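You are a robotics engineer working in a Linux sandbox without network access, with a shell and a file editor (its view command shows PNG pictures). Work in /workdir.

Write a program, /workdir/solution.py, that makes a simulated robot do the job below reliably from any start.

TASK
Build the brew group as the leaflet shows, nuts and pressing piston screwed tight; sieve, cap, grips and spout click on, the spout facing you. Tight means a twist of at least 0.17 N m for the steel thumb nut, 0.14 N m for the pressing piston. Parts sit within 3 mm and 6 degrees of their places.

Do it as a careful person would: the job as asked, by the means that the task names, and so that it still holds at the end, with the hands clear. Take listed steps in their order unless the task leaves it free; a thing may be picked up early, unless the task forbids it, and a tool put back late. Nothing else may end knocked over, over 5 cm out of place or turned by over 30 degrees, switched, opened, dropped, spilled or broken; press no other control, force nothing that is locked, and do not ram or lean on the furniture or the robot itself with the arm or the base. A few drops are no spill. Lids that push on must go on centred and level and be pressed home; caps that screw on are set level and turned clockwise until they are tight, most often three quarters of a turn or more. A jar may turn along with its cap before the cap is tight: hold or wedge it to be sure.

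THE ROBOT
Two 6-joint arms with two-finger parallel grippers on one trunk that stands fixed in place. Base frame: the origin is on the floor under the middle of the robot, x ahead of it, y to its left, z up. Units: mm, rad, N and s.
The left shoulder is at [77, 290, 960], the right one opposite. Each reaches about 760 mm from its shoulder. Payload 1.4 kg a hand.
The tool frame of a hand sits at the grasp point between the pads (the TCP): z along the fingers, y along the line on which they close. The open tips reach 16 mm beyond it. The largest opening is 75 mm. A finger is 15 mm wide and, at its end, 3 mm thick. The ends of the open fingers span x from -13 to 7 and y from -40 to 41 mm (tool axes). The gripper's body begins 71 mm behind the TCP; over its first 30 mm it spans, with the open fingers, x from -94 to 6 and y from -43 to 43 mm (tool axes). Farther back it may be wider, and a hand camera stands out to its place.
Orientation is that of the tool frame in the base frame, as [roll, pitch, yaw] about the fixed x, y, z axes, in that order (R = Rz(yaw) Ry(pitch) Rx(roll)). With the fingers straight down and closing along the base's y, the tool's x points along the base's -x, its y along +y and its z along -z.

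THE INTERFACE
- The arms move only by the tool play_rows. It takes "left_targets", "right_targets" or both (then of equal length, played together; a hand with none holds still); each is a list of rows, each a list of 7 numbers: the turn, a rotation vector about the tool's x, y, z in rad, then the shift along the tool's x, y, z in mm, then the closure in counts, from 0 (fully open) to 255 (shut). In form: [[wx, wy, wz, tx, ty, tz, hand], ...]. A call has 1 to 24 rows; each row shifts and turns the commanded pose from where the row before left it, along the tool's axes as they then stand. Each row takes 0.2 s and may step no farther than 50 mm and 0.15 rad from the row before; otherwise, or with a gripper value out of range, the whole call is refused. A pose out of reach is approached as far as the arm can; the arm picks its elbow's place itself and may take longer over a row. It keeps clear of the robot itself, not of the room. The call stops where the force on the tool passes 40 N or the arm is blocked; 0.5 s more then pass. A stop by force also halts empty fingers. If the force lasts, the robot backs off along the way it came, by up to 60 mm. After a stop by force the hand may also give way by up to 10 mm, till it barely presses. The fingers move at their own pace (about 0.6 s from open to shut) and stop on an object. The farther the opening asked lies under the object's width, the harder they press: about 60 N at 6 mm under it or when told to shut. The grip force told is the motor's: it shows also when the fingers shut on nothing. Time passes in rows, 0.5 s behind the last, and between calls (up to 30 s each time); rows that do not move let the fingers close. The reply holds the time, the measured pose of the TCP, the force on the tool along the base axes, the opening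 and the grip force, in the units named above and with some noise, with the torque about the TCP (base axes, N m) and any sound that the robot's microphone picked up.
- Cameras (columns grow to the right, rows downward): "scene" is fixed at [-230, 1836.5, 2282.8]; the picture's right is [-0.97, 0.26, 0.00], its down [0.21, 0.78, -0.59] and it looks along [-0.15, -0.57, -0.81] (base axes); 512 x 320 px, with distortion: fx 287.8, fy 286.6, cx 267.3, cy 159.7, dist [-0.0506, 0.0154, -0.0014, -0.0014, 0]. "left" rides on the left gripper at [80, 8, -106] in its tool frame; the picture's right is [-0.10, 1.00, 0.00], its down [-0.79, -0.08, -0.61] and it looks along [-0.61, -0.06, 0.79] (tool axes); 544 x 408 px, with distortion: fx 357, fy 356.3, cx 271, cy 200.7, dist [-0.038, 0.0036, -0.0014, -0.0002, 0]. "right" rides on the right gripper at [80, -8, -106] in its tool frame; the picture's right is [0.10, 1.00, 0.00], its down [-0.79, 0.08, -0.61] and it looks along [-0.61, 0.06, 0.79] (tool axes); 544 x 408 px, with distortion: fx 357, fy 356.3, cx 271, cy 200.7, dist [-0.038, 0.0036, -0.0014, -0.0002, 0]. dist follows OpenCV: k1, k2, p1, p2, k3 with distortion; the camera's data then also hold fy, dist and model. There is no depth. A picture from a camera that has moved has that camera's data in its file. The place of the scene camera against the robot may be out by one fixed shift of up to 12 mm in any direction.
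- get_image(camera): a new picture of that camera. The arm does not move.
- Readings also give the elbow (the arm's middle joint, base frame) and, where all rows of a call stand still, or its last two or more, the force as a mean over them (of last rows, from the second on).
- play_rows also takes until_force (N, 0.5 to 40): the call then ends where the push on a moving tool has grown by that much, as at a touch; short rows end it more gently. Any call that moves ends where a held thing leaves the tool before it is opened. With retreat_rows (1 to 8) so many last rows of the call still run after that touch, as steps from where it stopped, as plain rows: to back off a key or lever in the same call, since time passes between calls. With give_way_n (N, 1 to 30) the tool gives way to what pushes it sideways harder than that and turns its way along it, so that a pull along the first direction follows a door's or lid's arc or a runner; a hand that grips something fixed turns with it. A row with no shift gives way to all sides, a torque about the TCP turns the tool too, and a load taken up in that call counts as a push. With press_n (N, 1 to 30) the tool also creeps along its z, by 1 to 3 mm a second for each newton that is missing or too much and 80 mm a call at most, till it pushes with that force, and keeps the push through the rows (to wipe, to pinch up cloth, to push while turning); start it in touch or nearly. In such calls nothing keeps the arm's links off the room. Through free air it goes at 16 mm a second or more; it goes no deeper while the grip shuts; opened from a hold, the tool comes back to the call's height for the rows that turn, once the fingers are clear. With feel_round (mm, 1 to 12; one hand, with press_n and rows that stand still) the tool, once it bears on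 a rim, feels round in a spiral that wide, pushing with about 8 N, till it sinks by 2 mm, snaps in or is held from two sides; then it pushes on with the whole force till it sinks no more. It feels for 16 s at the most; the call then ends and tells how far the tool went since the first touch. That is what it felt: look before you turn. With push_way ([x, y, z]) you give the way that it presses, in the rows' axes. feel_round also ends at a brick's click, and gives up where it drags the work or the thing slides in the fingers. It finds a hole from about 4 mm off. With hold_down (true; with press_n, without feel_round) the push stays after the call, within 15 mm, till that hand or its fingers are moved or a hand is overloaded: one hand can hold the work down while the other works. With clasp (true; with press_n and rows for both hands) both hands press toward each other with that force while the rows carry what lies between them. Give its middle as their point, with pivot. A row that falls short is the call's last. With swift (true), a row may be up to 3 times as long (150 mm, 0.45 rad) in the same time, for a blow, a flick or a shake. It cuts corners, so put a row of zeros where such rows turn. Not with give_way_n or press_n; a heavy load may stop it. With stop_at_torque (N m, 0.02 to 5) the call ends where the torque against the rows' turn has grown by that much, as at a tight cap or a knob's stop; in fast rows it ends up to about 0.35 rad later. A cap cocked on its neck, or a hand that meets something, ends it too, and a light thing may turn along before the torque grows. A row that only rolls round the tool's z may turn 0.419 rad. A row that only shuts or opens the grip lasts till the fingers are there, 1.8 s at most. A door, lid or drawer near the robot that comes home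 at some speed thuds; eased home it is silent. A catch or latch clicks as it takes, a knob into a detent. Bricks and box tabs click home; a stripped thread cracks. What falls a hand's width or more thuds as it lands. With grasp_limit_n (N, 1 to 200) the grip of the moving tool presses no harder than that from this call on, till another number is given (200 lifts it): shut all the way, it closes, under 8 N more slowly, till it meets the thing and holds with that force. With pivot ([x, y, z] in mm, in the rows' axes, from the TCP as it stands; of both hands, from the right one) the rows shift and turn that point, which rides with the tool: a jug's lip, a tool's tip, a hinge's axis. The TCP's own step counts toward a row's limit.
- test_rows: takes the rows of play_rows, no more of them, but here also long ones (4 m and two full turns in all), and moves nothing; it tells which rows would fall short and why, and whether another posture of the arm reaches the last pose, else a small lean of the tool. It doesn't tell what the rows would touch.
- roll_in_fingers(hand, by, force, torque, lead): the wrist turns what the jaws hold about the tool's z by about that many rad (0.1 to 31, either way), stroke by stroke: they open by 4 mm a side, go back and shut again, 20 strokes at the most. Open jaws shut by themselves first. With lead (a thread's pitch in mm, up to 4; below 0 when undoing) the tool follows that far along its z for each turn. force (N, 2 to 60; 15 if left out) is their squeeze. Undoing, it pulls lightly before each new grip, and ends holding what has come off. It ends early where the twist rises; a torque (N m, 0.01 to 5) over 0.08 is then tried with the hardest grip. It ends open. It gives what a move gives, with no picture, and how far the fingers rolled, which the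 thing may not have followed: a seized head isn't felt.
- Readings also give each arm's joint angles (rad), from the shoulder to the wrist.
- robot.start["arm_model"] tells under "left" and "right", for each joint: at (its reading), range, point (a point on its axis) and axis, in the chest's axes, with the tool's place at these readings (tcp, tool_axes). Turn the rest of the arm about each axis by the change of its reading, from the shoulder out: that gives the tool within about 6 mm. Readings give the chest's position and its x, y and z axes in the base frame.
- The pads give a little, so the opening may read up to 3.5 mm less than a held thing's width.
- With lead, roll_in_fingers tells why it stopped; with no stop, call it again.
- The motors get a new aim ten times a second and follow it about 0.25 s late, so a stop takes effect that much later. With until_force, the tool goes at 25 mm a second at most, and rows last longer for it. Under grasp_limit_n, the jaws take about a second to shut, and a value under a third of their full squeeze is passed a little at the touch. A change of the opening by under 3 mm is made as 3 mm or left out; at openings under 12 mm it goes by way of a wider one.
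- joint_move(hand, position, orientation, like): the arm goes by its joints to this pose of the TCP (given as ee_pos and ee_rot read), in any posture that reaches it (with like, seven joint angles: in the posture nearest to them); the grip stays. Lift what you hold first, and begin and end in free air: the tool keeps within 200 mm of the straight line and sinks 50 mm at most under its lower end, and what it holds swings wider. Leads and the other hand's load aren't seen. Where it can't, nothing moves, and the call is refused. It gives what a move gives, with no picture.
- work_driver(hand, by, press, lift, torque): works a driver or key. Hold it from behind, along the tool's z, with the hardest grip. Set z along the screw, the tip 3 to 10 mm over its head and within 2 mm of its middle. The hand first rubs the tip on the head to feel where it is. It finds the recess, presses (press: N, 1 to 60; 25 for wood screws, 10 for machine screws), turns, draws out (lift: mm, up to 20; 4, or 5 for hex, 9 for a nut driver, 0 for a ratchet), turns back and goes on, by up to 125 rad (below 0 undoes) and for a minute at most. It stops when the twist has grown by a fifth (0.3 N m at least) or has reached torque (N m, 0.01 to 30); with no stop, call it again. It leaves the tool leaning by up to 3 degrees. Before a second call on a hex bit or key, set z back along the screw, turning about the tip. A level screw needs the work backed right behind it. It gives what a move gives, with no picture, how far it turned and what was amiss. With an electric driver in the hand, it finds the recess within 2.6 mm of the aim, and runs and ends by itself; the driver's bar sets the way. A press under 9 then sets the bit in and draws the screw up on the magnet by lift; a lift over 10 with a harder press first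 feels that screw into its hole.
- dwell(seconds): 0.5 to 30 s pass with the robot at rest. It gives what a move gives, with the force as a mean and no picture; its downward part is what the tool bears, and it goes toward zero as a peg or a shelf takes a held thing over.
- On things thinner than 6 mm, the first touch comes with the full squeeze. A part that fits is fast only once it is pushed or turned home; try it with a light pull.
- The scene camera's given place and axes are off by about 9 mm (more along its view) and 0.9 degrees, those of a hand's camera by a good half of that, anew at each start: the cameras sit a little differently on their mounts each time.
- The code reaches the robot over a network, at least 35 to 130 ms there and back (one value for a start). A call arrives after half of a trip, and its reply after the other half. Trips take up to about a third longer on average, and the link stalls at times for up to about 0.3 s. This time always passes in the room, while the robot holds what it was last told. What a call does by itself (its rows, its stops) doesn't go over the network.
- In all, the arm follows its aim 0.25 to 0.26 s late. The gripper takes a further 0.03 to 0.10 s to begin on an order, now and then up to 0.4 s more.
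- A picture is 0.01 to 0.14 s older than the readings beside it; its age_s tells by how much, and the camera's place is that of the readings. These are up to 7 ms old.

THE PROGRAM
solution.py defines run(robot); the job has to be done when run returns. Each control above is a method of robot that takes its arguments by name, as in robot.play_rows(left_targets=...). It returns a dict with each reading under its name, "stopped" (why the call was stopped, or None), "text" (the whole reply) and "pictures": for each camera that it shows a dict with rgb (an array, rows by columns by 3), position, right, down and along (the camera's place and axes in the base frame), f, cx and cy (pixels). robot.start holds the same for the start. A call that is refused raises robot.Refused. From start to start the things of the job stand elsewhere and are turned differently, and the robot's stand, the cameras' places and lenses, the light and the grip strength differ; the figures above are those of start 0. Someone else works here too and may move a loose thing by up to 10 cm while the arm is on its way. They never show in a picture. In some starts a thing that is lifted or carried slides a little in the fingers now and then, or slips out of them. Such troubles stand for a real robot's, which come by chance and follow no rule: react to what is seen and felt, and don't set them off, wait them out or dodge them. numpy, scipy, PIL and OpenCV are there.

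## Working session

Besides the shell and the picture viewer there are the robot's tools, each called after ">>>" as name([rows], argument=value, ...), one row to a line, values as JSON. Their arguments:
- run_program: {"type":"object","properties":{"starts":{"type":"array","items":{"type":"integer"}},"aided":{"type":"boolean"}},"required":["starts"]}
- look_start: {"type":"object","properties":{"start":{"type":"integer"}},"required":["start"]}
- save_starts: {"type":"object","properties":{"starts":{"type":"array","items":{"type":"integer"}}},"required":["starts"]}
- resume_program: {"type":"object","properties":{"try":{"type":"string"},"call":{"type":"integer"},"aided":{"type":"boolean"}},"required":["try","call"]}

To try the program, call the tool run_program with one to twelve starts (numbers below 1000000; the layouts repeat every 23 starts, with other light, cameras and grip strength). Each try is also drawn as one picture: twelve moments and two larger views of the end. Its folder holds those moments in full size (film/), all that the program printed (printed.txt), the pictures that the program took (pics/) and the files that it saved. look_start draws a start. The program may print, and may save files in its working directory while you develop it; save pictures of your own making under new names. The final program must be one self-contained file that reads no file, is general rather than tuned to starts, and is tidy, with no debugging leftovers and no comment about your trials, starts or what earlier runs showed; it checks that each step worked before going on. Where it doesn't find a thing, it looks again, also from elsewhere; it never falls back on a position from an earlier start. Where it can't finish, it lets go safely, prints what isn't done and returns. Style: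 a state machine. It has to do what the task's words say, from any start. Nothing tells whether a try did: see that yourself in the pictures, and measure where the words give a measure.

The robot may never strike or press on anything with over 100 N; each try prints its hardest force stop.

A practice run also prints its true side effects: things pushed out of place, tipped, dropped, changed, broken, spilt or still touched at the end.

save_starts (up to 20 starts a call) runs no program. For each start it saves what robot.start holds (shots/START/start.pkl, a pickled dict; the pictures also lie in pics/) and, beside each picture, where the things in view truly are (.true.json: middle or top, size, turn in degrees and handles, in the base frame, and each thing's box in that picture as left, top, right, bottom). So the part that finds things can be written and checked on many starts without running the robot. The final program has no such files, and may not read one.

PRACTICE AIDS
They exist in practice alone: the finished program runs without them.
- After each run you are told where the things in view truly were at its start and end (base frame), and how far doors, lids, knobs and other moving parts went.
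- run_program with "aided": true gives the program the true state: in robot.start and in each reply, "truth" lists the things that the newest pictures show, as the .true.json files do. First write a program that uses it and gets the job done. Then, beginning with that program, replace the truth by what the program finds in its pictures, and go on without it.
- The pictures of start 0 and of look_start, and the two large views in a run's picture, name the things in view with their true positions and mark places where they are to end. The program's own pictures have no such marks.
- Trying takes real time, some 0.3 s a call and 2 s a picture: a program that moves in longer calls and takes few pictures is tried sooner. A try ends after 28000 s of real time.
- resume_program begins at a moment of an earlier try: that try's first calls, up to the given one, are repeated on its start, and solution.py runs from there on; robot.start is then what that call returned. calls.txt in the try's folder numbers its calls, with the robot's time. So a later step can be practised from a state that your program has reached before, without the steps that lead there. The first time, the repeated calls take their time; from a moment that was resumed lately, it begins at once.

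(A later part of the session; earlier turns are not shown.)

```bash
cd /workdir; cat src/a_base.py src/c1_gripper.py src/c2_parts.py src/c3_steps.py
```

```text
"""Builds the brew group with two soft arms and their hand cameras.

Every thing has a geometric model that is fitted to the edges in the pictures. The same fits calibrate
the arms, find the loose parts, tell how a part sits in the fingers and check it once it is placed.
Lengths are in mm, angles in rad, poses are 4 x 4 matrices in the robot's base frame.
"""
import collections
import contextlib
import functools
import heapq
import itertools
import operator

import cv2
import numpy as np
from scipy.optimize import least_squares, linprog
from scipy.spatial import ConvexHull, cKDTree
from scipy.spatial.transform import Rotation

DEG = np.pi / 180
X, Y, Z = np.eye(3)
RANDOM = np.random.default_rng(0)
first = operator.itemgetter(0)


class Trouble(Exception):
    """A step did not go as planned."""


# ---------------------------------------------------------------- poses

def unit(v):
    v = np.asarray(v, float)
    return v / (np.linalg.norm(v, axis=-1, keepdims=True) + 1e-12)


def wrap(angle, period=2 * np.pi):
    return (angle + period / 2) % period - period / 2


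def rot(vector):
    return cv2.Rodrigues(np.asarray(vector, float))[0]


def rotvec(R):
    return Rotation.from_matrix(R[..., :3, :3]).as_rotvec()


def pose(p=(0, 0, 0), R=None):
    T = np.eye(4)
    T[:3, 3] = p
    if R is not None:
        T[:3, :3] = R
    return T


def shift(x=0.0, y=0.0, z=0.0):
    return pose((x, y, z))


def turn(axis, angle):
    return pose(R=rot(np.asarray(axis) * angle))


def inv(T):
    return pose(-T[:3, :3].T @ T[:3, 3], T[:3, :3].T)


def apply(T, points):
    return np.asarray(points) @ T[:3, :3].T + T[:3, 3]


def nudge(T, twist):
    """T moved by a shift and a turn along its own axes."""
    return T @ pose(twist[:3], rot(twist[3:]))


def offset(A, B):
    """The twist that nudges A to B, for single poses or stacks of them."""
    D = np.linalg.inv(A) @ B
    return np.concatenate([D[..., :3, 3], rotvec(D)], -1)


def standing(x, y, z, yaw=0.0):
    return pose((x, y, z), rot(Z * yaw))


def yaw_of(T):
    return np.arctan2(T[1, 0], T[0, 0])


def angle_between(a, b):
    return np.arccos(np.clip(unit(a) @ unit(b), -1, 1))


def swing(a, b):
    """The smallest rotation that takes direction a to direction b."""
    axis = np.cross(a, b)
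    if np.linalg.norm(axis) < 1e-9:
        axis = np.cross(a, X if abs(unit(a)[0]) < 0.9 else Y)
    return rot(unit(axis) * angle_between(a, b))


# ---------------------------------------------------------------- the gripper's shape (tool frame)

HANDS = ("left", "right")
SIDE = {"left": 1, "right": -1}
OTHER = {"left": "right", "right": "left"}
WIDEST = 75.0
TIP = 15.3
FINGER_LEVELS = (  # z, back x, front x, inner y, outer y; y counts from the face of the tip
    (TIP, -5.75, 6.5, 0.0, 2.73), (-11.4, -30.9, 6.3, 1.0, 7.53), (-42.0, -56.0, 6.05, 2.3, 20.4),
    (-54.2, -94.0, 5.95, 2.8, 25.55), (-61.9, -94.0, 5.9, 3.1, 24.75))


def finger_solid(hand, side):
    """One finger with its slide, as it stands when the gripper is shut."""
    slices = [[(x, side * y, level[0]) for x in level[1:3] for y in level[3:]] for level in FINGER_LEVELS]
    slide = box((-44, 6) if side == SIDE[hand] else (-94, -44), (-35.5 * side, 24 * side), (-78, -62.5))
    return Solid([Hull(a + b) for a, b in zip(slices, slices[1:])] + [slide], spacing=2.5, grain=4.0)


def nominal_mount(hand):
    s = SIDE[hand]
    axes = np.c_[[-0.098 * s, 0.995, 0], [-0.787, -0.0775 * s, -0.612], [-0.609, -0.06 * s, 0.791]]
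    return pose([79.5, 7.8 * s, -106.5], Rotation.from_matrix(axes).as_matrix())


def finger_outline(hand, width):
    """Points and tangents along the fingers' outline as the hand's own camera sees it."""
    outer = [np.array([front, y, z]) for z, _, front, _, y in FINGER_LEVELS]
    back = np.array([(-5.75, -0.07, TIP), (-27.15, 0.85, -7), (-41.73, 1.62, -26), (-55.95, 2.28, -42)])
    lip, root = np.array([6.5, -0.07, TIP]), outer[4]
    both = [(outer[0], outer[1], 14), (outer[1], outer[3], 30), (lip, outer[0], 2), (lip, back[0], 6),
            (back[0], back[1], 16), (back[1], back[2], 14)]
    with_slide = [((5.9, -15, -63.07), (5.9, -28, -63.07), 14), ((3, -35.4, -65), (3, -35.4, -70), 5)]
    plain = [(outer[3], root, 6), (back[2], back[3], 10), (root, root - 14 * X, 12), (root - 19 * Y, root - 3 * Y, 12)]
    rows = []
    for side in (1, -1):
        for a, b, count in both + (with_slide if side == SIDE[hand] else plain):
            way = np.subtract(b, a)
            rows += [np.array([a + (0.08 + 0.84 * s) * way + width / 2 * Y, unit(way)]) * [1, side, 1]
                     for s in spread(count, 1)]
    return np.array(rows).transpose(1, 0, 2)


FINGERS = {(hand, side): finger_solid(hand, side) for hand in HANDS for side in (1, -1)}
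PALM = Solid([box((-87, -1), (-48, 48), (-92, -74)), rod(31, -205, -92, shift(-44))], spacing=6.0, grain=9.0)
CAMERA_ARM = Solid([box((-14, 80), (-12, 12), (-124, -110)), box((70, 108), (-22, 22), (-136, -98))], spacing=6.0, grain=9.0)
HAND_BALLS = np.array([(-44, 0, -125, 45), (-44, 0, -75, 72), (-12, 0, -15, 48), (88, 0, -117, 35), (35, 0, -117, 25)], float)


# ---------------------------------------------------------------- the things' shapes
# Each stands on its origin as it does in the brew group; the label and the spout face -y.

TABLE = 740.0
BOARD_TOP = TABLE + 8
BOARD_HALF = np.array([145.0, 135.0])
ROD_X, ROD_TOP, FRAME_X, TAB_X = 40.0, 139.5, 56.2, 67.1
PIN_HOLE = np.array([6.0, -13.1, 26.3])


def base_solid():
    pieces = [box((-92, 92), (-62, 62), (0, 10.2)), box((-65.9, 65.9), (-32.15, 32.15), (10.2, 13.1)),
              box((-13.1, 13.1), (-13.1, 13.1), (13.1, 39.3))]
    for s in (1, -1):
        pieces += [rod(7.45, 13.1, 39.9, shift(s * ROD_X)),
                   Turned([(0, 39.9), (3.95, 39.9), (3.95, ROD_TOP - 2), (2.5, ROD_TOP), (0, ROD_TOP)], shift(s * ROD_X))]
        for t in (1, -1):
            walls = ((50, 62.6, 26.75, 29.4), (50, 52.7, 17.1, 26.75), (59.9, 62.6, 17.1, 26.75))
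            pieces += [box((s * x0, s * x1), (t * y0, t * y1), (13.1, 36)) for x0, x1, y0, y1 in walls]
    label = drawn([(-85.5, -59, 10.2), (-6.9, -59, 10.2), (-6.9, -45.7, 10.2), (-85.5, -45.7, 10.2)], Z, 2)
    solid = Solid(pieces, [label, mouth(39.3 * Z, Z, 6.2), mouth(PIN_HOLE, -Y, 2.6), mouth(PIN_HOLE * [1, -1, 1], Y, 2.6)], 2)
    return solid.without_foot()


def cylinder_solid():
    pieces = [Turned([(19.8, 0), (23.55, 0), (23.55, 38.6), (26, 38.6), (26, 43.1), (25.2, 43.9), (22.8, 43.9), (19.8, 40.8)])]
    for s in (1, -1):
        pieces += [tube(4.65, 7.95, 0, 19.6, shift(s * ROD_X)), box((s * 22, s * 34), (-2, 2), (0, 19.6))]
    return Solid(pieces)


def plate_solid():
    pieces = [box((-76, 76), (-28, 28), (1.1, 6.4)), box((-73, 73), (-25, 25), (0, 1.1)), tube(19.9, 22.6, -0.01, 8.4)]
    for s in (1, -1):
        pieces += [box((-58, 58), (s * 25.4, s * 28), (6.4, 10.3)), box((s * TAB_X - 3, s * TAB_X + 3), (-8, 8), (6.4, 13.9))]
    solid = Solid(pieces, [mouth([s * ROD_X, 0, 6.4], Z, 4.7) for s in (1, -1)], 1.6).without_foot()
    solid.cloud = solid.cloud[np.hypot(solid.cloud[:, 0], solid.cloud[:, 1]) > 19.5]
    return solid


def grip_solid():
    head = Hull([(s * x, t * y, z) for s in (1, -1) for t in (1, -1)
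                 for x, y, z in ((6.9, 14.9, 8.6), (6.9, 14.9, 13.4), (5.7, 13.7, 14.6))])
    slot = drawn([(-3.2, -8.5, 0), (3.2, -8.5, 0), (3.2, 8.5, 0), (-3.2, 8.5, 0)], -Z, 1.0)
    return Solid([box((-7, 7), (-15, 15), (0, 8)), head], [slot])


BOARD = Solid([box(*np.c_[-BOARD_HALF, BOARD_HALF], (0, 8))], spacing=4.0, grain=40.0)
HOLDERS = {
    "parts board": Solid(
        [tube(6.5, 12, 8, 27, shift(-105, -95)), box((-81, -73), (-43, -27), (8, 12.6))]
        + [box((-122, -110), (y - 1.5, y + 1.5), (8, 11)) for y in (-43, -27)]
        + [box((-119, -91), (y - 14, y + 14), (8, 15)) for y in (30, 100)]
        + [rod(4, 8, 28, shift(-15, y)) for y in (25, 85)]
        + [box((72, 108), (y - 3, y + 3), (8, 30)) for y in (-76.5, -63.5, 13.5, 26.5)]),
    "fittings board": Solid([tube(6.5, 12, 8, 17, shift(-60, 100)), rod(4, 8, 15, shift(-65, -25))]
                            + [box((75, 135), (y - 4, y + 4), (8, 17)) for y in (-21, 91)]),
}
RACKED = {"piston ring": [shift(-105, 30, 15)], "sieve": [shift(-105, 100, 15)],
          "spring": [shift(-15, y, 8) for y in (25, 85)], "side frame": [standing(90, y, 8, np.pi / 2) for y in (-70, 20)]}
SOLIDS = {
    "base": base_solid(),
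    "parts board": BOARD,
    "fittings board": BOARD,
    "ejector piston": Solid([Turned([
        (0, 0), (4.9, 0), (5.85, 1), (5.85, 7.7), (2.65, 7.7), (2.65, 17.9), (5.85, 17.9), (5.85, 29.3), (18.8, 29.3),
        (18.8, 33.9), (14.75, 33.9), (14.75, 43.5), (13.3, 45), (0, 45)])]),
    "locking pin": Solid([Turned([
        (0, 0), (1.3, 0), (2.3, 1.2), (2.3, 30.2), (4.4, 30.2), (4.4, 41), (6.95, 41), (6.95, 59.2), (6, 60.2),
        (0, 60.2)])]),
    "piston ring": Solid([Turned([
        (16.2, 0), (18.5, 0), (19.5, 1), (19.5, 5), (18.5, 6), (16.2, 6), (15.3, 5), (15.3, 1)])]),
    "sieve": Solid([Turned([(0, 4.5), (15.2, 4.5), (15.2, 0), (18.9, 0), (18.9, 6), (18, 6.9), (0, 6.9)])]),
    "cylinder": cylinder_solid(),
    "spring": Solid([tube(4.9, 6.7, 0, 58)]),
    "side frame": Solid([box((-2.9, 2.9), (-25.9, 25.9), (0, 105.8))], spacing=1.6),
    "head plate": plate_solid(),
    "thumb nut": Solid([Turned([(4.25, 0), (8, 0), (8, 4.5), (12.3, 4.5), (12.3, 14.1), (11.5, 14.9), (4.25, 14.9)])]),
    "pressing piston": Solid([Turned([
        (0, 0), (18.1, 0), (19.1, 1), (19.1, 26), (23, 26), (23, 29.3), (13.6, 29.3), (13.6, 39.5), (13.9, 39.8),
        (13.9, 59.6), (6.35, 59.6), (6.35, 40), (0, 40)])]),
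    "plunger": Solid([Turned([(0, 0), (4.7, 0), (5.9, 1.2), (5.9, 28.7), (4.6, 30), (0, 30)])]),
    "cap": Solid([Turned([
        (0, 10), (6.2, 10), (6.2, 1.5), (7.5, 0), (11.95, 0), (11.95, 13.8), (10.5, 14.9), (3.9, 14.9), (3.9, 22.8),
        (2.9, 23.8), (0, 23.8)])]),
    "spout": Solid([Turned([(0, 9), (4.3, 9), (4.3, 0), (7.9, 0), (7.9, 17.5), (6.4, 19), (0, 19)]),
                    Turned([(0, 5), (4, 5), (4, 31.1), (3.2, 31.9), (0, 31.9)], shift(z=14.1) @ turn(X, np.pi / 2))]),
    "grip": grip_solid(),
}
PAINT = {"base": ("light", "dark"), "head plate": ("dark",), "cylinder": ("brown",), "side frame": ("light", "dark"),
         "pressing piston": ("light",), "ejector piston": ("light",), "sieve": ("light",), "spring": ("light",),
         "locking pin": ("green",), "piston ring": ("orange",), "thumb nut": ("light",), "cap": ("blue",),
         "grip": ("red",), "spout": ("dark",), "plunger": ("brass",)}
WEIGHT = {"side frame": 0.9, "head plate": 0.7, "cylinder": 0.4, "pressing piston": 0.6, "thumb nut": 0.3}
TWOFOLD = ("cylinder", "side frame", "head plate", "grip")
NOT_ROUND = TWOFOLD + ("base", "spout")
EITHER_WAY_UP = ("piston ring", "spring", "plunger", "side frame")


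def symmetries(kind, steps=24):
    """The turns about its own axis after which a part looks the same."""
    count = 2 if kind in TWOFOLD else 1 if kind in NOT_ROUND else steps
    return np.array([turn(Z, 2 * np.pi * k / count) for k in range(count)])


@functools.cache
def centre_of_mass(kind):
    solid = SOLIDS[kind]
    inner = np.random.default_rng(0).uniform(solid.middle - solid.half, solid.middle + solid.half, (6000, 3))
    return np.mean([apply(S, inner[solid.holds(inner)].mean(0)) for S in symmetries(kind)], 0)


def falls_back(kind, rest, tipped):
    """Whether a part that is tipped out of a rest sinks all the way back into it."""
    ups = unit(np.linspace(rest[2, :3], tipped[2, :3], 8))
    return (np.diff(((centre_of_mass(kind) - SOLIDS[kind].extremes) @ ups.T).max(0)) > 0).all()


@functools.cache
def rests(kind):
    """The ways a thing can lie on a level floor with its middle over the origin; upright comes first."""
    solid, centre, ups = SOLIDS[kind], centre_of_mass(kind), [Z]
    planes = ConvexHull(solid.extremes - centre).equations
    feet = -planes[:, :3] * planes[:, 3:]
    planes = planes[(feet @ planes[:, :3].T + planes[:, 3]).max(1) < 0.002]
    for up in -planes[np.argsort(-planes[:, 3]), :3] if kind != "base" else ():
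        same = symmetries(kind, 72)[:, :3, :3] @ up
        if kind in EITHER_WAY_UP:
            same = np.r_[same, same * [1, -1, -1]]
        if (same @ np.transpose(ups)).max() < np.cos(20 * DEG):
            ups.append(up)
    poses = [pose(R=swing(up, Z)) @ pose(-solid.middle) for up in ups]
    return [shift(z=-apply(T, solid.extremes)[:, 2].min()) @ T for T in poses]


class Thing:
    def __init__(self, kind, T):
        self.kind, self.solid, self.T = kind, SOLIDS[kind], T

    @property
    def middle(self):
        return apply(self.T, self.solid.middle)

    @property
    def cloud(self):
        return apply(self.T, self.solid.cloud)

    def shown(self, weight=1.0):
        return Shown(self.solid, [Link(self.T)], weight)


# ---------------------------------------------------------------- the leaflet's steps

class Step:
    """A part, its seat on the base, how deep it goes in, and how it is made fast.

    The fuss tells how much a tilted hand hinders the fitting.
    """

    def __init__(self, kind, seat, depth, fuss=1.0, press=0, thread=0.0, torque=0.0):
        self.kind, self.seat, self.depth, self.fuss = kind, seat, depth, fuss
        self.press, self.thread, self.torque = press, thread, torque
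        self.askew = (1.2 if kind in ("cylinder", "side frame", "head plate") else 2.5) * DEG


STEPS = [
    Step("ejector piston", shift(z=15.7), 24),
    Step("locking pin", pose(PIN_HOLE + 30.2 * Y) @ turn(X, np.pi / 2), 30.2, fuss=-0.5),
    Step("piston ring", shift(z=49.6), 11.1),
    Step("sieve", shift(z=56.2), 4.5, press=22),
    Step("cylinder", shift(z=41.5), 98),
    *[Step("spring", shift(s * ROD_X, 0, 61.5), 78) for s in (1, -1)],
    *[Step("side frame", shift(s * FRAME_X, 0, 15.7), 22.2) for s in (1, -1)],
    Step("head plate", shift(z=121.6), 18),
    *[Step("thumb nut", shift(s * ROD_X, 0, 128), 11.5, fuss=3, thread=7.5, torque=0.17) for s in (-1, 1)],
    Step("pressing piston", shift(z=104), 26, fuss=3, thread=7.5, torque=0.14),
    Step("plunger", shift(z=144), 19.6, fuss=0.5),
    Step("cap", shift(z=164), 10, press=22),
    Step("spout", shift(z=178.9), 8.9, fuss=2, press=22),
    *[Step("grip", shift(s * TAB_X, 0, 128), 7.5, fuss=3, press=22) for s in (-1, 1)],
]
HOSTS = {"piston ring": "ejector piston", "sieve": "ejector piston", "pressing piston": "head plate",
         "plunger": "pressing piston", "cap": "plunger", "spout": "cap", "grip": "head plate"}
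LIFT = 45.0  # how far the hand comes straight down on a part, and lifts it
LET_GO = 3.5  # how far each finger opens to let go at a seat
```

```bash
cd /workdir; cat src/e_kinematics.py src/f_arm.py
```

```text
# ---------------------------------------------------------------- the arm's kinematics
# Joints: yaw, shoulder, elbow, wrist pitch, wrist lean and roll, counted alike for both arms.

SHOULDERS = {hand: np.array([60.0, 300.0 * SIDE[hand], 960.0]) for hand in HANDS}
AXES = (2, 1, 1, 1, 0, 2)
LIMBS = np.array([[0, 0, 0], [20, 0, 0], [0, 0, 264], [-60, 0, 245], [0, 0, -74], [0, 0, 0]], float)
WRIST_TO_TOOL = pose([-44, 0, -166.3], np.diag([-1.0, 1, -1]))
PITCH_ZERO = np.array([0, 0, 0, np.pi, 0, 0])
JOINT_RANGE = np.array([[-2.4, -1.2, 0.42, -1.535, -1.535, -2.059], [2.4, 2.05, 3.0, 1.535, 1.535, 2.059]])


def about(axis, angles):
    """Rotation matrices about a coordinate axis."""
    i, j = (axis + 1) % 3, (axis + 2) % 3
    R = np.zeros(np.shape(angles) + (3, 3))
    R[..., axis, axis] = 1
    R[..., i, i] = R[..., j, j] = np.cos(angles)
    R[..., j, i] = np.sin(angles)
    R[..., i, j] = -R[..., j, i]
    return R


def joint_frames(hand, q):
    """The tool's pose, and each joint's place and axis, for one set of joint angles or a stack of them."""
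    q = np.asarray(q) - PITCH_ZERO
    R, p, places, axes = np.broadcast_to(np.eye(3), q.shape[:-1] + (3, 3)), SHOULDERS[hand], [], []
    for k, axis in enumerate(AXES):
        p = p + R @ LIMBS[k]
        R = R @ about(axis, q[..., k])
        places.append(p)
        axes.append(R[..., axis])
    T = np.zeros(q.shape[:-1] + (4, 4))
    T[..., :3, :3], T[..., :3, 3], T[..., 3, 3] = R, p, 1
    return T @ WRIST_TO_TOOL, np.stack(places, -2), np.stack(axes, -2)


def forward(hand, q):
    return joint_frames(hand, q)[0]


def jacobian(hand, q):
    """How the joints shift and turn the tool, along the base axes."""
    T, places, axes = joint_frames(hand, q)
    return np.c_[np.cross(axes, T[:3, 3] - places), axes].T


def inverse(hand, T):
    """The joint angles for a tool pose or a stack of them. Out of reach, the elbow comes out straight."""
    W = T @ inv(WRIST_TO_TOOL)
    w = W[..., :3, 3] - SHOULDERS[hand]
    yaw = np.arctan2(w[..., 1], w[..., 0])
    R = about(2, -yaw) @ W[..., :3, :3]
    pitch, lean = np.arctan2(R[..., 0, 2], R[..., 2, 2]), -np.arcsin(R[..., 1, 2].clip(-1, 1))
    roll = np.arctan2(R[..., 1, 0], R[..., 1, 1])
    out = np.hypot(w[..., 0], w[..., 1]) - LIMBS[4, 2] * np.sin(pitch) - LIMBS[1, 0]
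    up = w[..., 2] - LIMBS[4, 2] * np.cos(pitch)
    upper, fore = np.linalg.norm(LIMBS[2:4], axis=1)
    bend = np.arccos(((out ** 2 + up ** 2 - upper ** 2 - fore ** 2) / (2 * upper * fore)).clip(-1, 1))
    shoulder = np.arctan2(out, up) - np.arctan2(fore * np.sin(bend), upper + fore * np.cos(bend))
    elbow = bend - np.arctan2(LIMBS[3, 0], LIMBS[3, 2])
    return np.stack([yaw, shoulder, elbow, np.pi + pitch - shoulder - elbow, lean, roll], -1)


def leeway(q):
    """How far the nearest joint is from the end of its range."""
    return np.minimum(q - JOINT_RANGE[0], JOINT_RANGE[1] - q).min(-1)


def read_joints(hand, reading):
    """The joint angles that best agree with both the joints and the tool pose of a reading."""
    raw, s = reading[hand + "_joint angles"], SIDE[hand]
    q = np.array([-s * raw[0], raw[1], raw[3], raw[4], s * (raw[5] - np.pi / 2), s * raw[6]])
    miss = reading[hand + "_ee_pos"] - forward(hand, q)[:3, 3]
    J = jacobian(hand, q)[:3]
    return q + J.T @ np.linalg.solve(J @ J.T + 200.0 ** 2 * np.eye(3), miss)


# ---------------------------------------------------------------- one arm: where it truly is, and how to command it

STIFFNESS = np.array([80, 80, 80, 10, 10, 10]) * 1000.0  # N mm for each rad
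FRICTION = np.array([5, 9, 7.5, 9, 9.2, 10.5]) / 1000  # how far a moving joint trails its command without a load
BACKLASH = np.array([2.7, 1.0, 0.3, 0.2, 1.3, 1.2]) / 1000
FLEX = np.array([0, 0.7, 4.0, 5.0, 3.0, 0]) / 1e6  # bend that the motors do not see, rad for each N mm
# An arm's errors: six joint offsets, the shift of its foot and the tilt of its foot.
ERROR_MEAN = np.array([0, 0.018, 0, 0, 0, 0, 0, 0, 0, 0, -0.018])
ERROR_SPREAD = np.array([0.01, 0.012, 0.015, 0.06, 0.03, 0.05, 4, 4, 5, 0.005, 0.01])
MID_REACH = np.array([0, 0.8, 1.3, 1.04, 0, 0])


def weight_torques(hand, q):
    T, places, axes = joint_frames(hand, q)
    points = np.array([places[1:3].mean(0), places[2:4].mean(0), places[3], places[4], apply(T, [-40, 0, -100])])
    borne = np.array([[14], [10], [4.5], [4], [7]]) * np.tri(5, 6, 1)
    return (borne * (np.cross(points[:, None] - places, -Z) * axes).sum(2)).sum(0)


def weight_bend(hand, q):
    """How much more than in mid-reach the arm's own weight bends its joints."""
    return FLEX * (weight_torques(hand, q) - [0, 9500, 5500, 400, 0, 0])


def foot(hand, errors):
    """Where an arm's foot stands, given that the arm was set up to read true in mid-reach."""
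    tilt = pose(R=rot([*errors[9:11], 0]))
    read, true = forward(hand, [MID_REACH, MID_REACH + errors[:6]])[:, :3, 3]
    return pose(read - apply(tilt, true) + errors[6:9]) @ tilt


class Arm:
    def __init__(self, hand, reading):
        self.hand, self.mount, self.tint = hand, nominal_mount(hand), np.zeros(2)
        self.q = read_joints(hand, reading)
        self.aim, self.slack, self.bias = self.q.copy(), np.zeros(6), np.zeros(6)
        self.width, self.closure = reading[hand + "_gripper_width"], 0
        self.held, self.in_hand = None, None
        self.calibrate(ERROR_MEAN)

    def calibrate(self, errors):
        self.errors, self.foot = errors, foot(self.hand, errors)

    def resistance(self, q):
        """How far the joints droop under their command, and how far they trail it as they move."""
        sag = weight_torques(self.hand, q) / STIFFNESS
        return 0.028 * sag + (self.pushing(q, -WEIGHT.get(self.held.kind, 0.1) * Z) if self.held else 0), FRICTION + 0.1 * abs(sag)

    @property
    def at_ease(self):
        """The aim that keeps the arm where it is, with no force."""
        return self.q - self.resistance(self.q)[0]

    @property
    def twist(self):
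        """The clockwise torque, in N m, with which the hand turns what it holds."""
        return ((self.at_ease - self.aim - self.resistance(self.q)[1]) * STIFFNESS)[5] / 1000

    def note(self, reading, aims):
        """Takes in a reading after the joints were sent along the aims."""
        q, moved = self.q, self.q + self.slack
        for aim in aims:
            droop, friction = self.resistance(aim)
            q = q.clip(aim + droop - friction, aim + droop + friction)
            moved = moved.clip(q - BACKLASH, q + BACKLASH)
            self.aim, self.slack = aim, moved - q
        self.q, self.width = read_joints(self.hand, reading), reading[self.hand + "_gripper_width"]

    @property
    def bent(self):
        """The joint angles with their play and bend."""
        return self.q + self.slack + weight_bend(self.hand, self.q)

    @property
    def tool(self):
        return self.true_pose(self.bent)

    def true_pose(self, bent):
        return self.foot @ forward(self.hand, bent + self.errors[:6])

    def pose_at(self, q):
        return self.true_pose(q + weight_bend(self.hand, q))

    def rough_joints(self, T):
        return inverse(self.hand, inv(self.foot) @ T) - self.errors[:6]

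    def joints_for(self, T):
        q = self.rough_joints(T)
        return q - weight_bend(self.hand, q)

    def lead(self, path):
        """Aims that lie far enough ahead of a path for the joints to follow it against their friction and play."""
        aims, q, side = [], self.q + self.slack, ((self.aim - self.at_ease) / FRICTION).clip(-1, 1) / 2
        for target in path:
            moves, (droop, friction) = abs(target - q) > 0.0003, self.resistance(target)
            side, q = np.where(moves, np.sign(target - q), side), np.where(moves, target, q)
            aims.append(target + side * (friction + BACKLASH) - droop)
        return aims

    def fine_joints(self, point, axis):
        """The joint that best moves a point of the tool along an axis, two that trim it sideways, and their levers."""
        J = jacobian(self.hand, self.q + self.errors[:6])
        J = J[:3] + np.cross(J[3:].T, self.tool[:3, :3] @ point).T
        options = [[1, 3, 4], [1, 2, 4], [3, 1, 4], [2, 1, 4]]
        worth = [abs(unit(J[:, o[0]]) @ axis * np.linalg.det(unit(J[:, o].T))) * (0.6 if 2 in o else 1) for o in options]
        joints = options[np.argmax(worth)]
        return joints, J[:, joints]

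    def trimming(self, joints, steps):
        """Aims that bring some joints so much further, always from the same side, while friction holds the others."""
        aims = np.tile(self.at_ease, (4, 1))
        swings = np.outer([2.2, 2.2, -0.8, -0.8], self.resistance(self.q)[1])
        aims[:, joints] += steps + (self.slack - BACKLASH + self.bias + swings)[:, joints]
        return aims

    def pushing(self, q, force, point=None):
        """What to add to an aim so that the tool pushes with a force at a point."""
        J = jacobian(self.hand, q)
        torque = np.zeros(3) if point is None else np.cross(point - self.pose_at(q)[:3, 3], force)
        return J.T @ np.r_[force, torque] / STIFFNESS

    def rows(self, aims, closures):
        poses = forward(self.hand, np.array([self.aim, *aims]))
        return [[*step[3:], *step[:3], closure] for step, closure in zip(offset(poses[:-1], poses[1:]).tolist(), closures)]

    def shapes(self, width=None):
        """The gripper's solids with their poses in the tool frame."""
        half = (self.width if width is None else width) / 2
        return [(FINGERS[self.hand, s], shift(y=s * half)) for s in (1, -1)] + [(PALM, np.eye(4)), (CAMERA_ARM, np.eye(4))]

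    def balls(self, q):
        """Centres and radii of balls that cover the upper arm, the forearm, the wrist and the hand."""
        T, places, _ = joint_frames(self.hand, q + self.errors[:6])
        centres = np.r_[np.linspace(places[1], places[2], 5), np.linspace(places[2], places[3], 7)[1:], places[4:5],
                        apply(T, HAND_BALLS[:, :3])]
        return apply(self.foot, centres), np.r_[np.full(5, 60.0), np.full(5, 45.0), 55, 62, HAND_BALLS[:, 3]]


def closure_for(width):
    return int(round(255 * (1 - np.clip(width, 0, WIDEST) / WIDEST)))


def stepped(hand, waypoints, length=40.0, angle=0.13):
    """The straight joint path through the waypoints, cut into steps no longer than given; the first is left out."""
    path = []
    for a, b in zip(waypoints, waypoints[1:]):
        poses = forward(hand, np.linspace(a, b, 9))
        far = np.linalg.norm(np.diff(poses[:, :3, 3], axis=0), axis=1).max() / length
        wide = np.linalg.norm(rotvec(poses[:-1, :3, :3].transpose(0, 2, 1) @ poses[1:, :3, :3]), axis=1).max() / angle
        path += list(np.linspace(a, b, int(8 * max(far, wide)) + 2)[1:])
    return path


class Body:
    """The robot's two arms, and the calls that move them."""

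    def __init__(self, robot):
        self.robot, self.reading = robot, robot.start
        self.arms = {hand: Arm(hand, robot.start) for hand in HANDS}
        self.sounds = ""

    def other(self, arm):
        return self.arms[OTHER[arm.hand]]

    def rest(self, arm):
        """Makes the arm's command its present pose."""
        aim = arm.at_ease.clip(*JOINT_RANGE)
        T = forward(arm.hand, aim)
        with contextlib.suppress(self.robot.Refused):
            self.reading = self.robot.joint_move(hand=arm.hand, position=T[:3, 3].tolist(),
                                                 orientation=Rotation.from_matrix(T[:3, :3]).as_euler("xyz").tolist())
        arm.note(self.reading, [aim])

    def take_in(self, arm, reading, aims):
        trace_motion(arm, reading, aims)
        self.reading = reading
        self.sounds += reading["text"]
        arm.note(reading, aims)
        self.other(arm).note(reading, [])
        trace_call(arm, reading)

    def play(self, arm, orders, width=None, **options):
        """Sends aims for the joints and widths for the fingers to an arm, in turn. Tells whether all were carried out."""
        pace, rows, done = 3 if options.get("swift") else 1, [], True
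        for order in orders if width is None else [width, *orders]:
            path = [rows[-1][0] if rows else arm.aim]
            if np.ndim(order):
                path = stepped(arm.hand, path + [order.clip(*JOINT_RANGE)], 49 * pace, 0.147 * pace)
            else:
                arm.closure = closure_for(order)
            rows += [(aim, arm.closure) for aim in path]
        while rows and done:
            (aims, closures), rows = zip(*rows[:24]), rows[24:]
            self.take_in(arm, self.robot.play_rows(**{arm.hand + "_targets": arm.rows(aims, closures)}, **options), aims)
            done = not self.reading["stopped"] and "out of reach" not in self.reading["text"]
        if not done:
            self.rest(arm)
        if arm.held and arm.width < 2.5:
            lost, arm.held = arm.held, None
            lost.T = arm.tool @ arm.in_hand
            raise Trouble("the %s slipped from the fingers" % lost.kind)
        return done

    def follow(self, arm, waypoints, length=40.0, width=None):
        """Moves along straight joint paths and eases into the last waypoint."""
        path = stepped(arm.hand, [arm.q + arm.slack, *waypoints], length, 0.125)
        before = path[-2] if len(path) > 1 else arm.q + arm.slack
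        return self.play(arm, arm.lead(path[:-1] + [0.2 * before + 0.8 * path[-1], path[-1], path[-1]]), width)

    def line(self, arm, target, length=15.0, width=None):
        """Moves the tool in a straight line."""
        start = arm.tool
        twist = offset(start, target)
        count = int(np.linalg.norm(twist[:3]) / (0.95 * length)) + 1
        return self.follow(arm, [arm.joints_for(nudge(start, twist * k / count)) for k in range(1, count + 1)], length, width)

    def correct(self, arm, target):
        """Takes out most of a small error with all joints."""
        miss, ahead = arm.joints_for(target) - arm.q - arm.slack, arm.aim - arm.at_ease
        _, friction = arm.resistance(arm.q)
        lag = np.where(np.sign(miss) * ahead > 0.5 * friction, np.minimum(abs(ahead), 1.2 * friction), 0.85 * friction + BACKLASH)
        self.play(arm, [arm.at_ease + (abs(miss) > 0.0015) * (miss + np.sign(miss) * lag)])

    def settle(self, arm, target, point, axis=Z, within=0.5, short=(-1.0, 1.0), tries=8):
        """Brings a point of the tool over its target, short of it along an axis by so much. Gives the error left.

        The joints land a little off at random, so the wrist is trimmed again and again while friction holds the rest.
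        """
        trimmed = False
        for attempt in range(tries + 1):
            miss = apply(target, point) - apply(arm.tool, point)
            (_, *trims), J = arm.fine_joints(point, axis)
            steps = np.linalg.solve(J, miss)[1:]
            ahead, error = -miss @ axis, np.linalg.norm(miss - J[:, 0] * (miss @ axis) / (J[:, 0] @ axis))
            arm.bias[trims] = (arm.bias[trims] + 0.3 * trimmed * steps).clip(-0.006, 0.006)
            level = short[0] - 0.15 * attempt < ahead < short[1] + 0.15 * attempt
            if attempt == tries or level and error < within * (1 + 0.15 * attempt):
                return error
            trace('     settle', error, ahead, trims, steps * 1000, arm.bias[trims] * 1000)
            if trimmed := level and error < 5:
                self.play(arm, arm.trimming(trims, steps))
            else:
                self.correct(arm, pose(min(np.mean(short), 5) * axis) @ target)

    def advance(self, arm, point, axis, way):
        """Sends a point of the tool so far along an axis by one joint alone, while friction holds the others."""
        (main, *_), J = arm.fine_joints(point, axis)
        step = np.eye(6)[main] * way / (J[:, 0] @ axis)
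        self.play(arm, [arm.at_ease + np.sign(step) * arm.resistance(arm.q)[1] + share * step for share in np.linspace(0.2, 1, 5)])

    def push(self, arm, point, axis, force, stir=0.0):
        """Pushes with a point of the tool against an axis for a moment, while a sideways force goes round."""
        (main, *_), J = arm.fine_joints(point, axis)
        lag = np.eye(6)[main] * np.sign(-J[:, 0] @ axis) * arm.resistance(arm.q)[1]
        efforts = np.r_[0.1, 0.25, 0.45, 0.65, 0.85, np.ones(13 if stir else 3), 0.7, 0.4, 0.15, 0]
        angles, stirs = np.arange(len(efforts)) * 0.9, stir * efforts * np.linspace(0.3, 1.2, len(efforts))
        forces = np.c_[stirs * np.cos(angles), stirs * np.sin(angles), -force * efforts] @ swing(Z, axis).T
        self.play(arm, [arm.at_ease + lag + arm.pushing(arm.q, force, apply(arm.tool, point)) for force in forces])

    def look(self, arm):
        return Shot(Picture(self.robot.get_image(camera=arm.hand)["pictures"][arm.hand]), arm)

    def grip(self, arm, width, force=200):
        """Opens the fingers to a width, or with a width of zero shuts them with a force."""
        return self.play(arm, [], width, grasp_limit_n=force)
```

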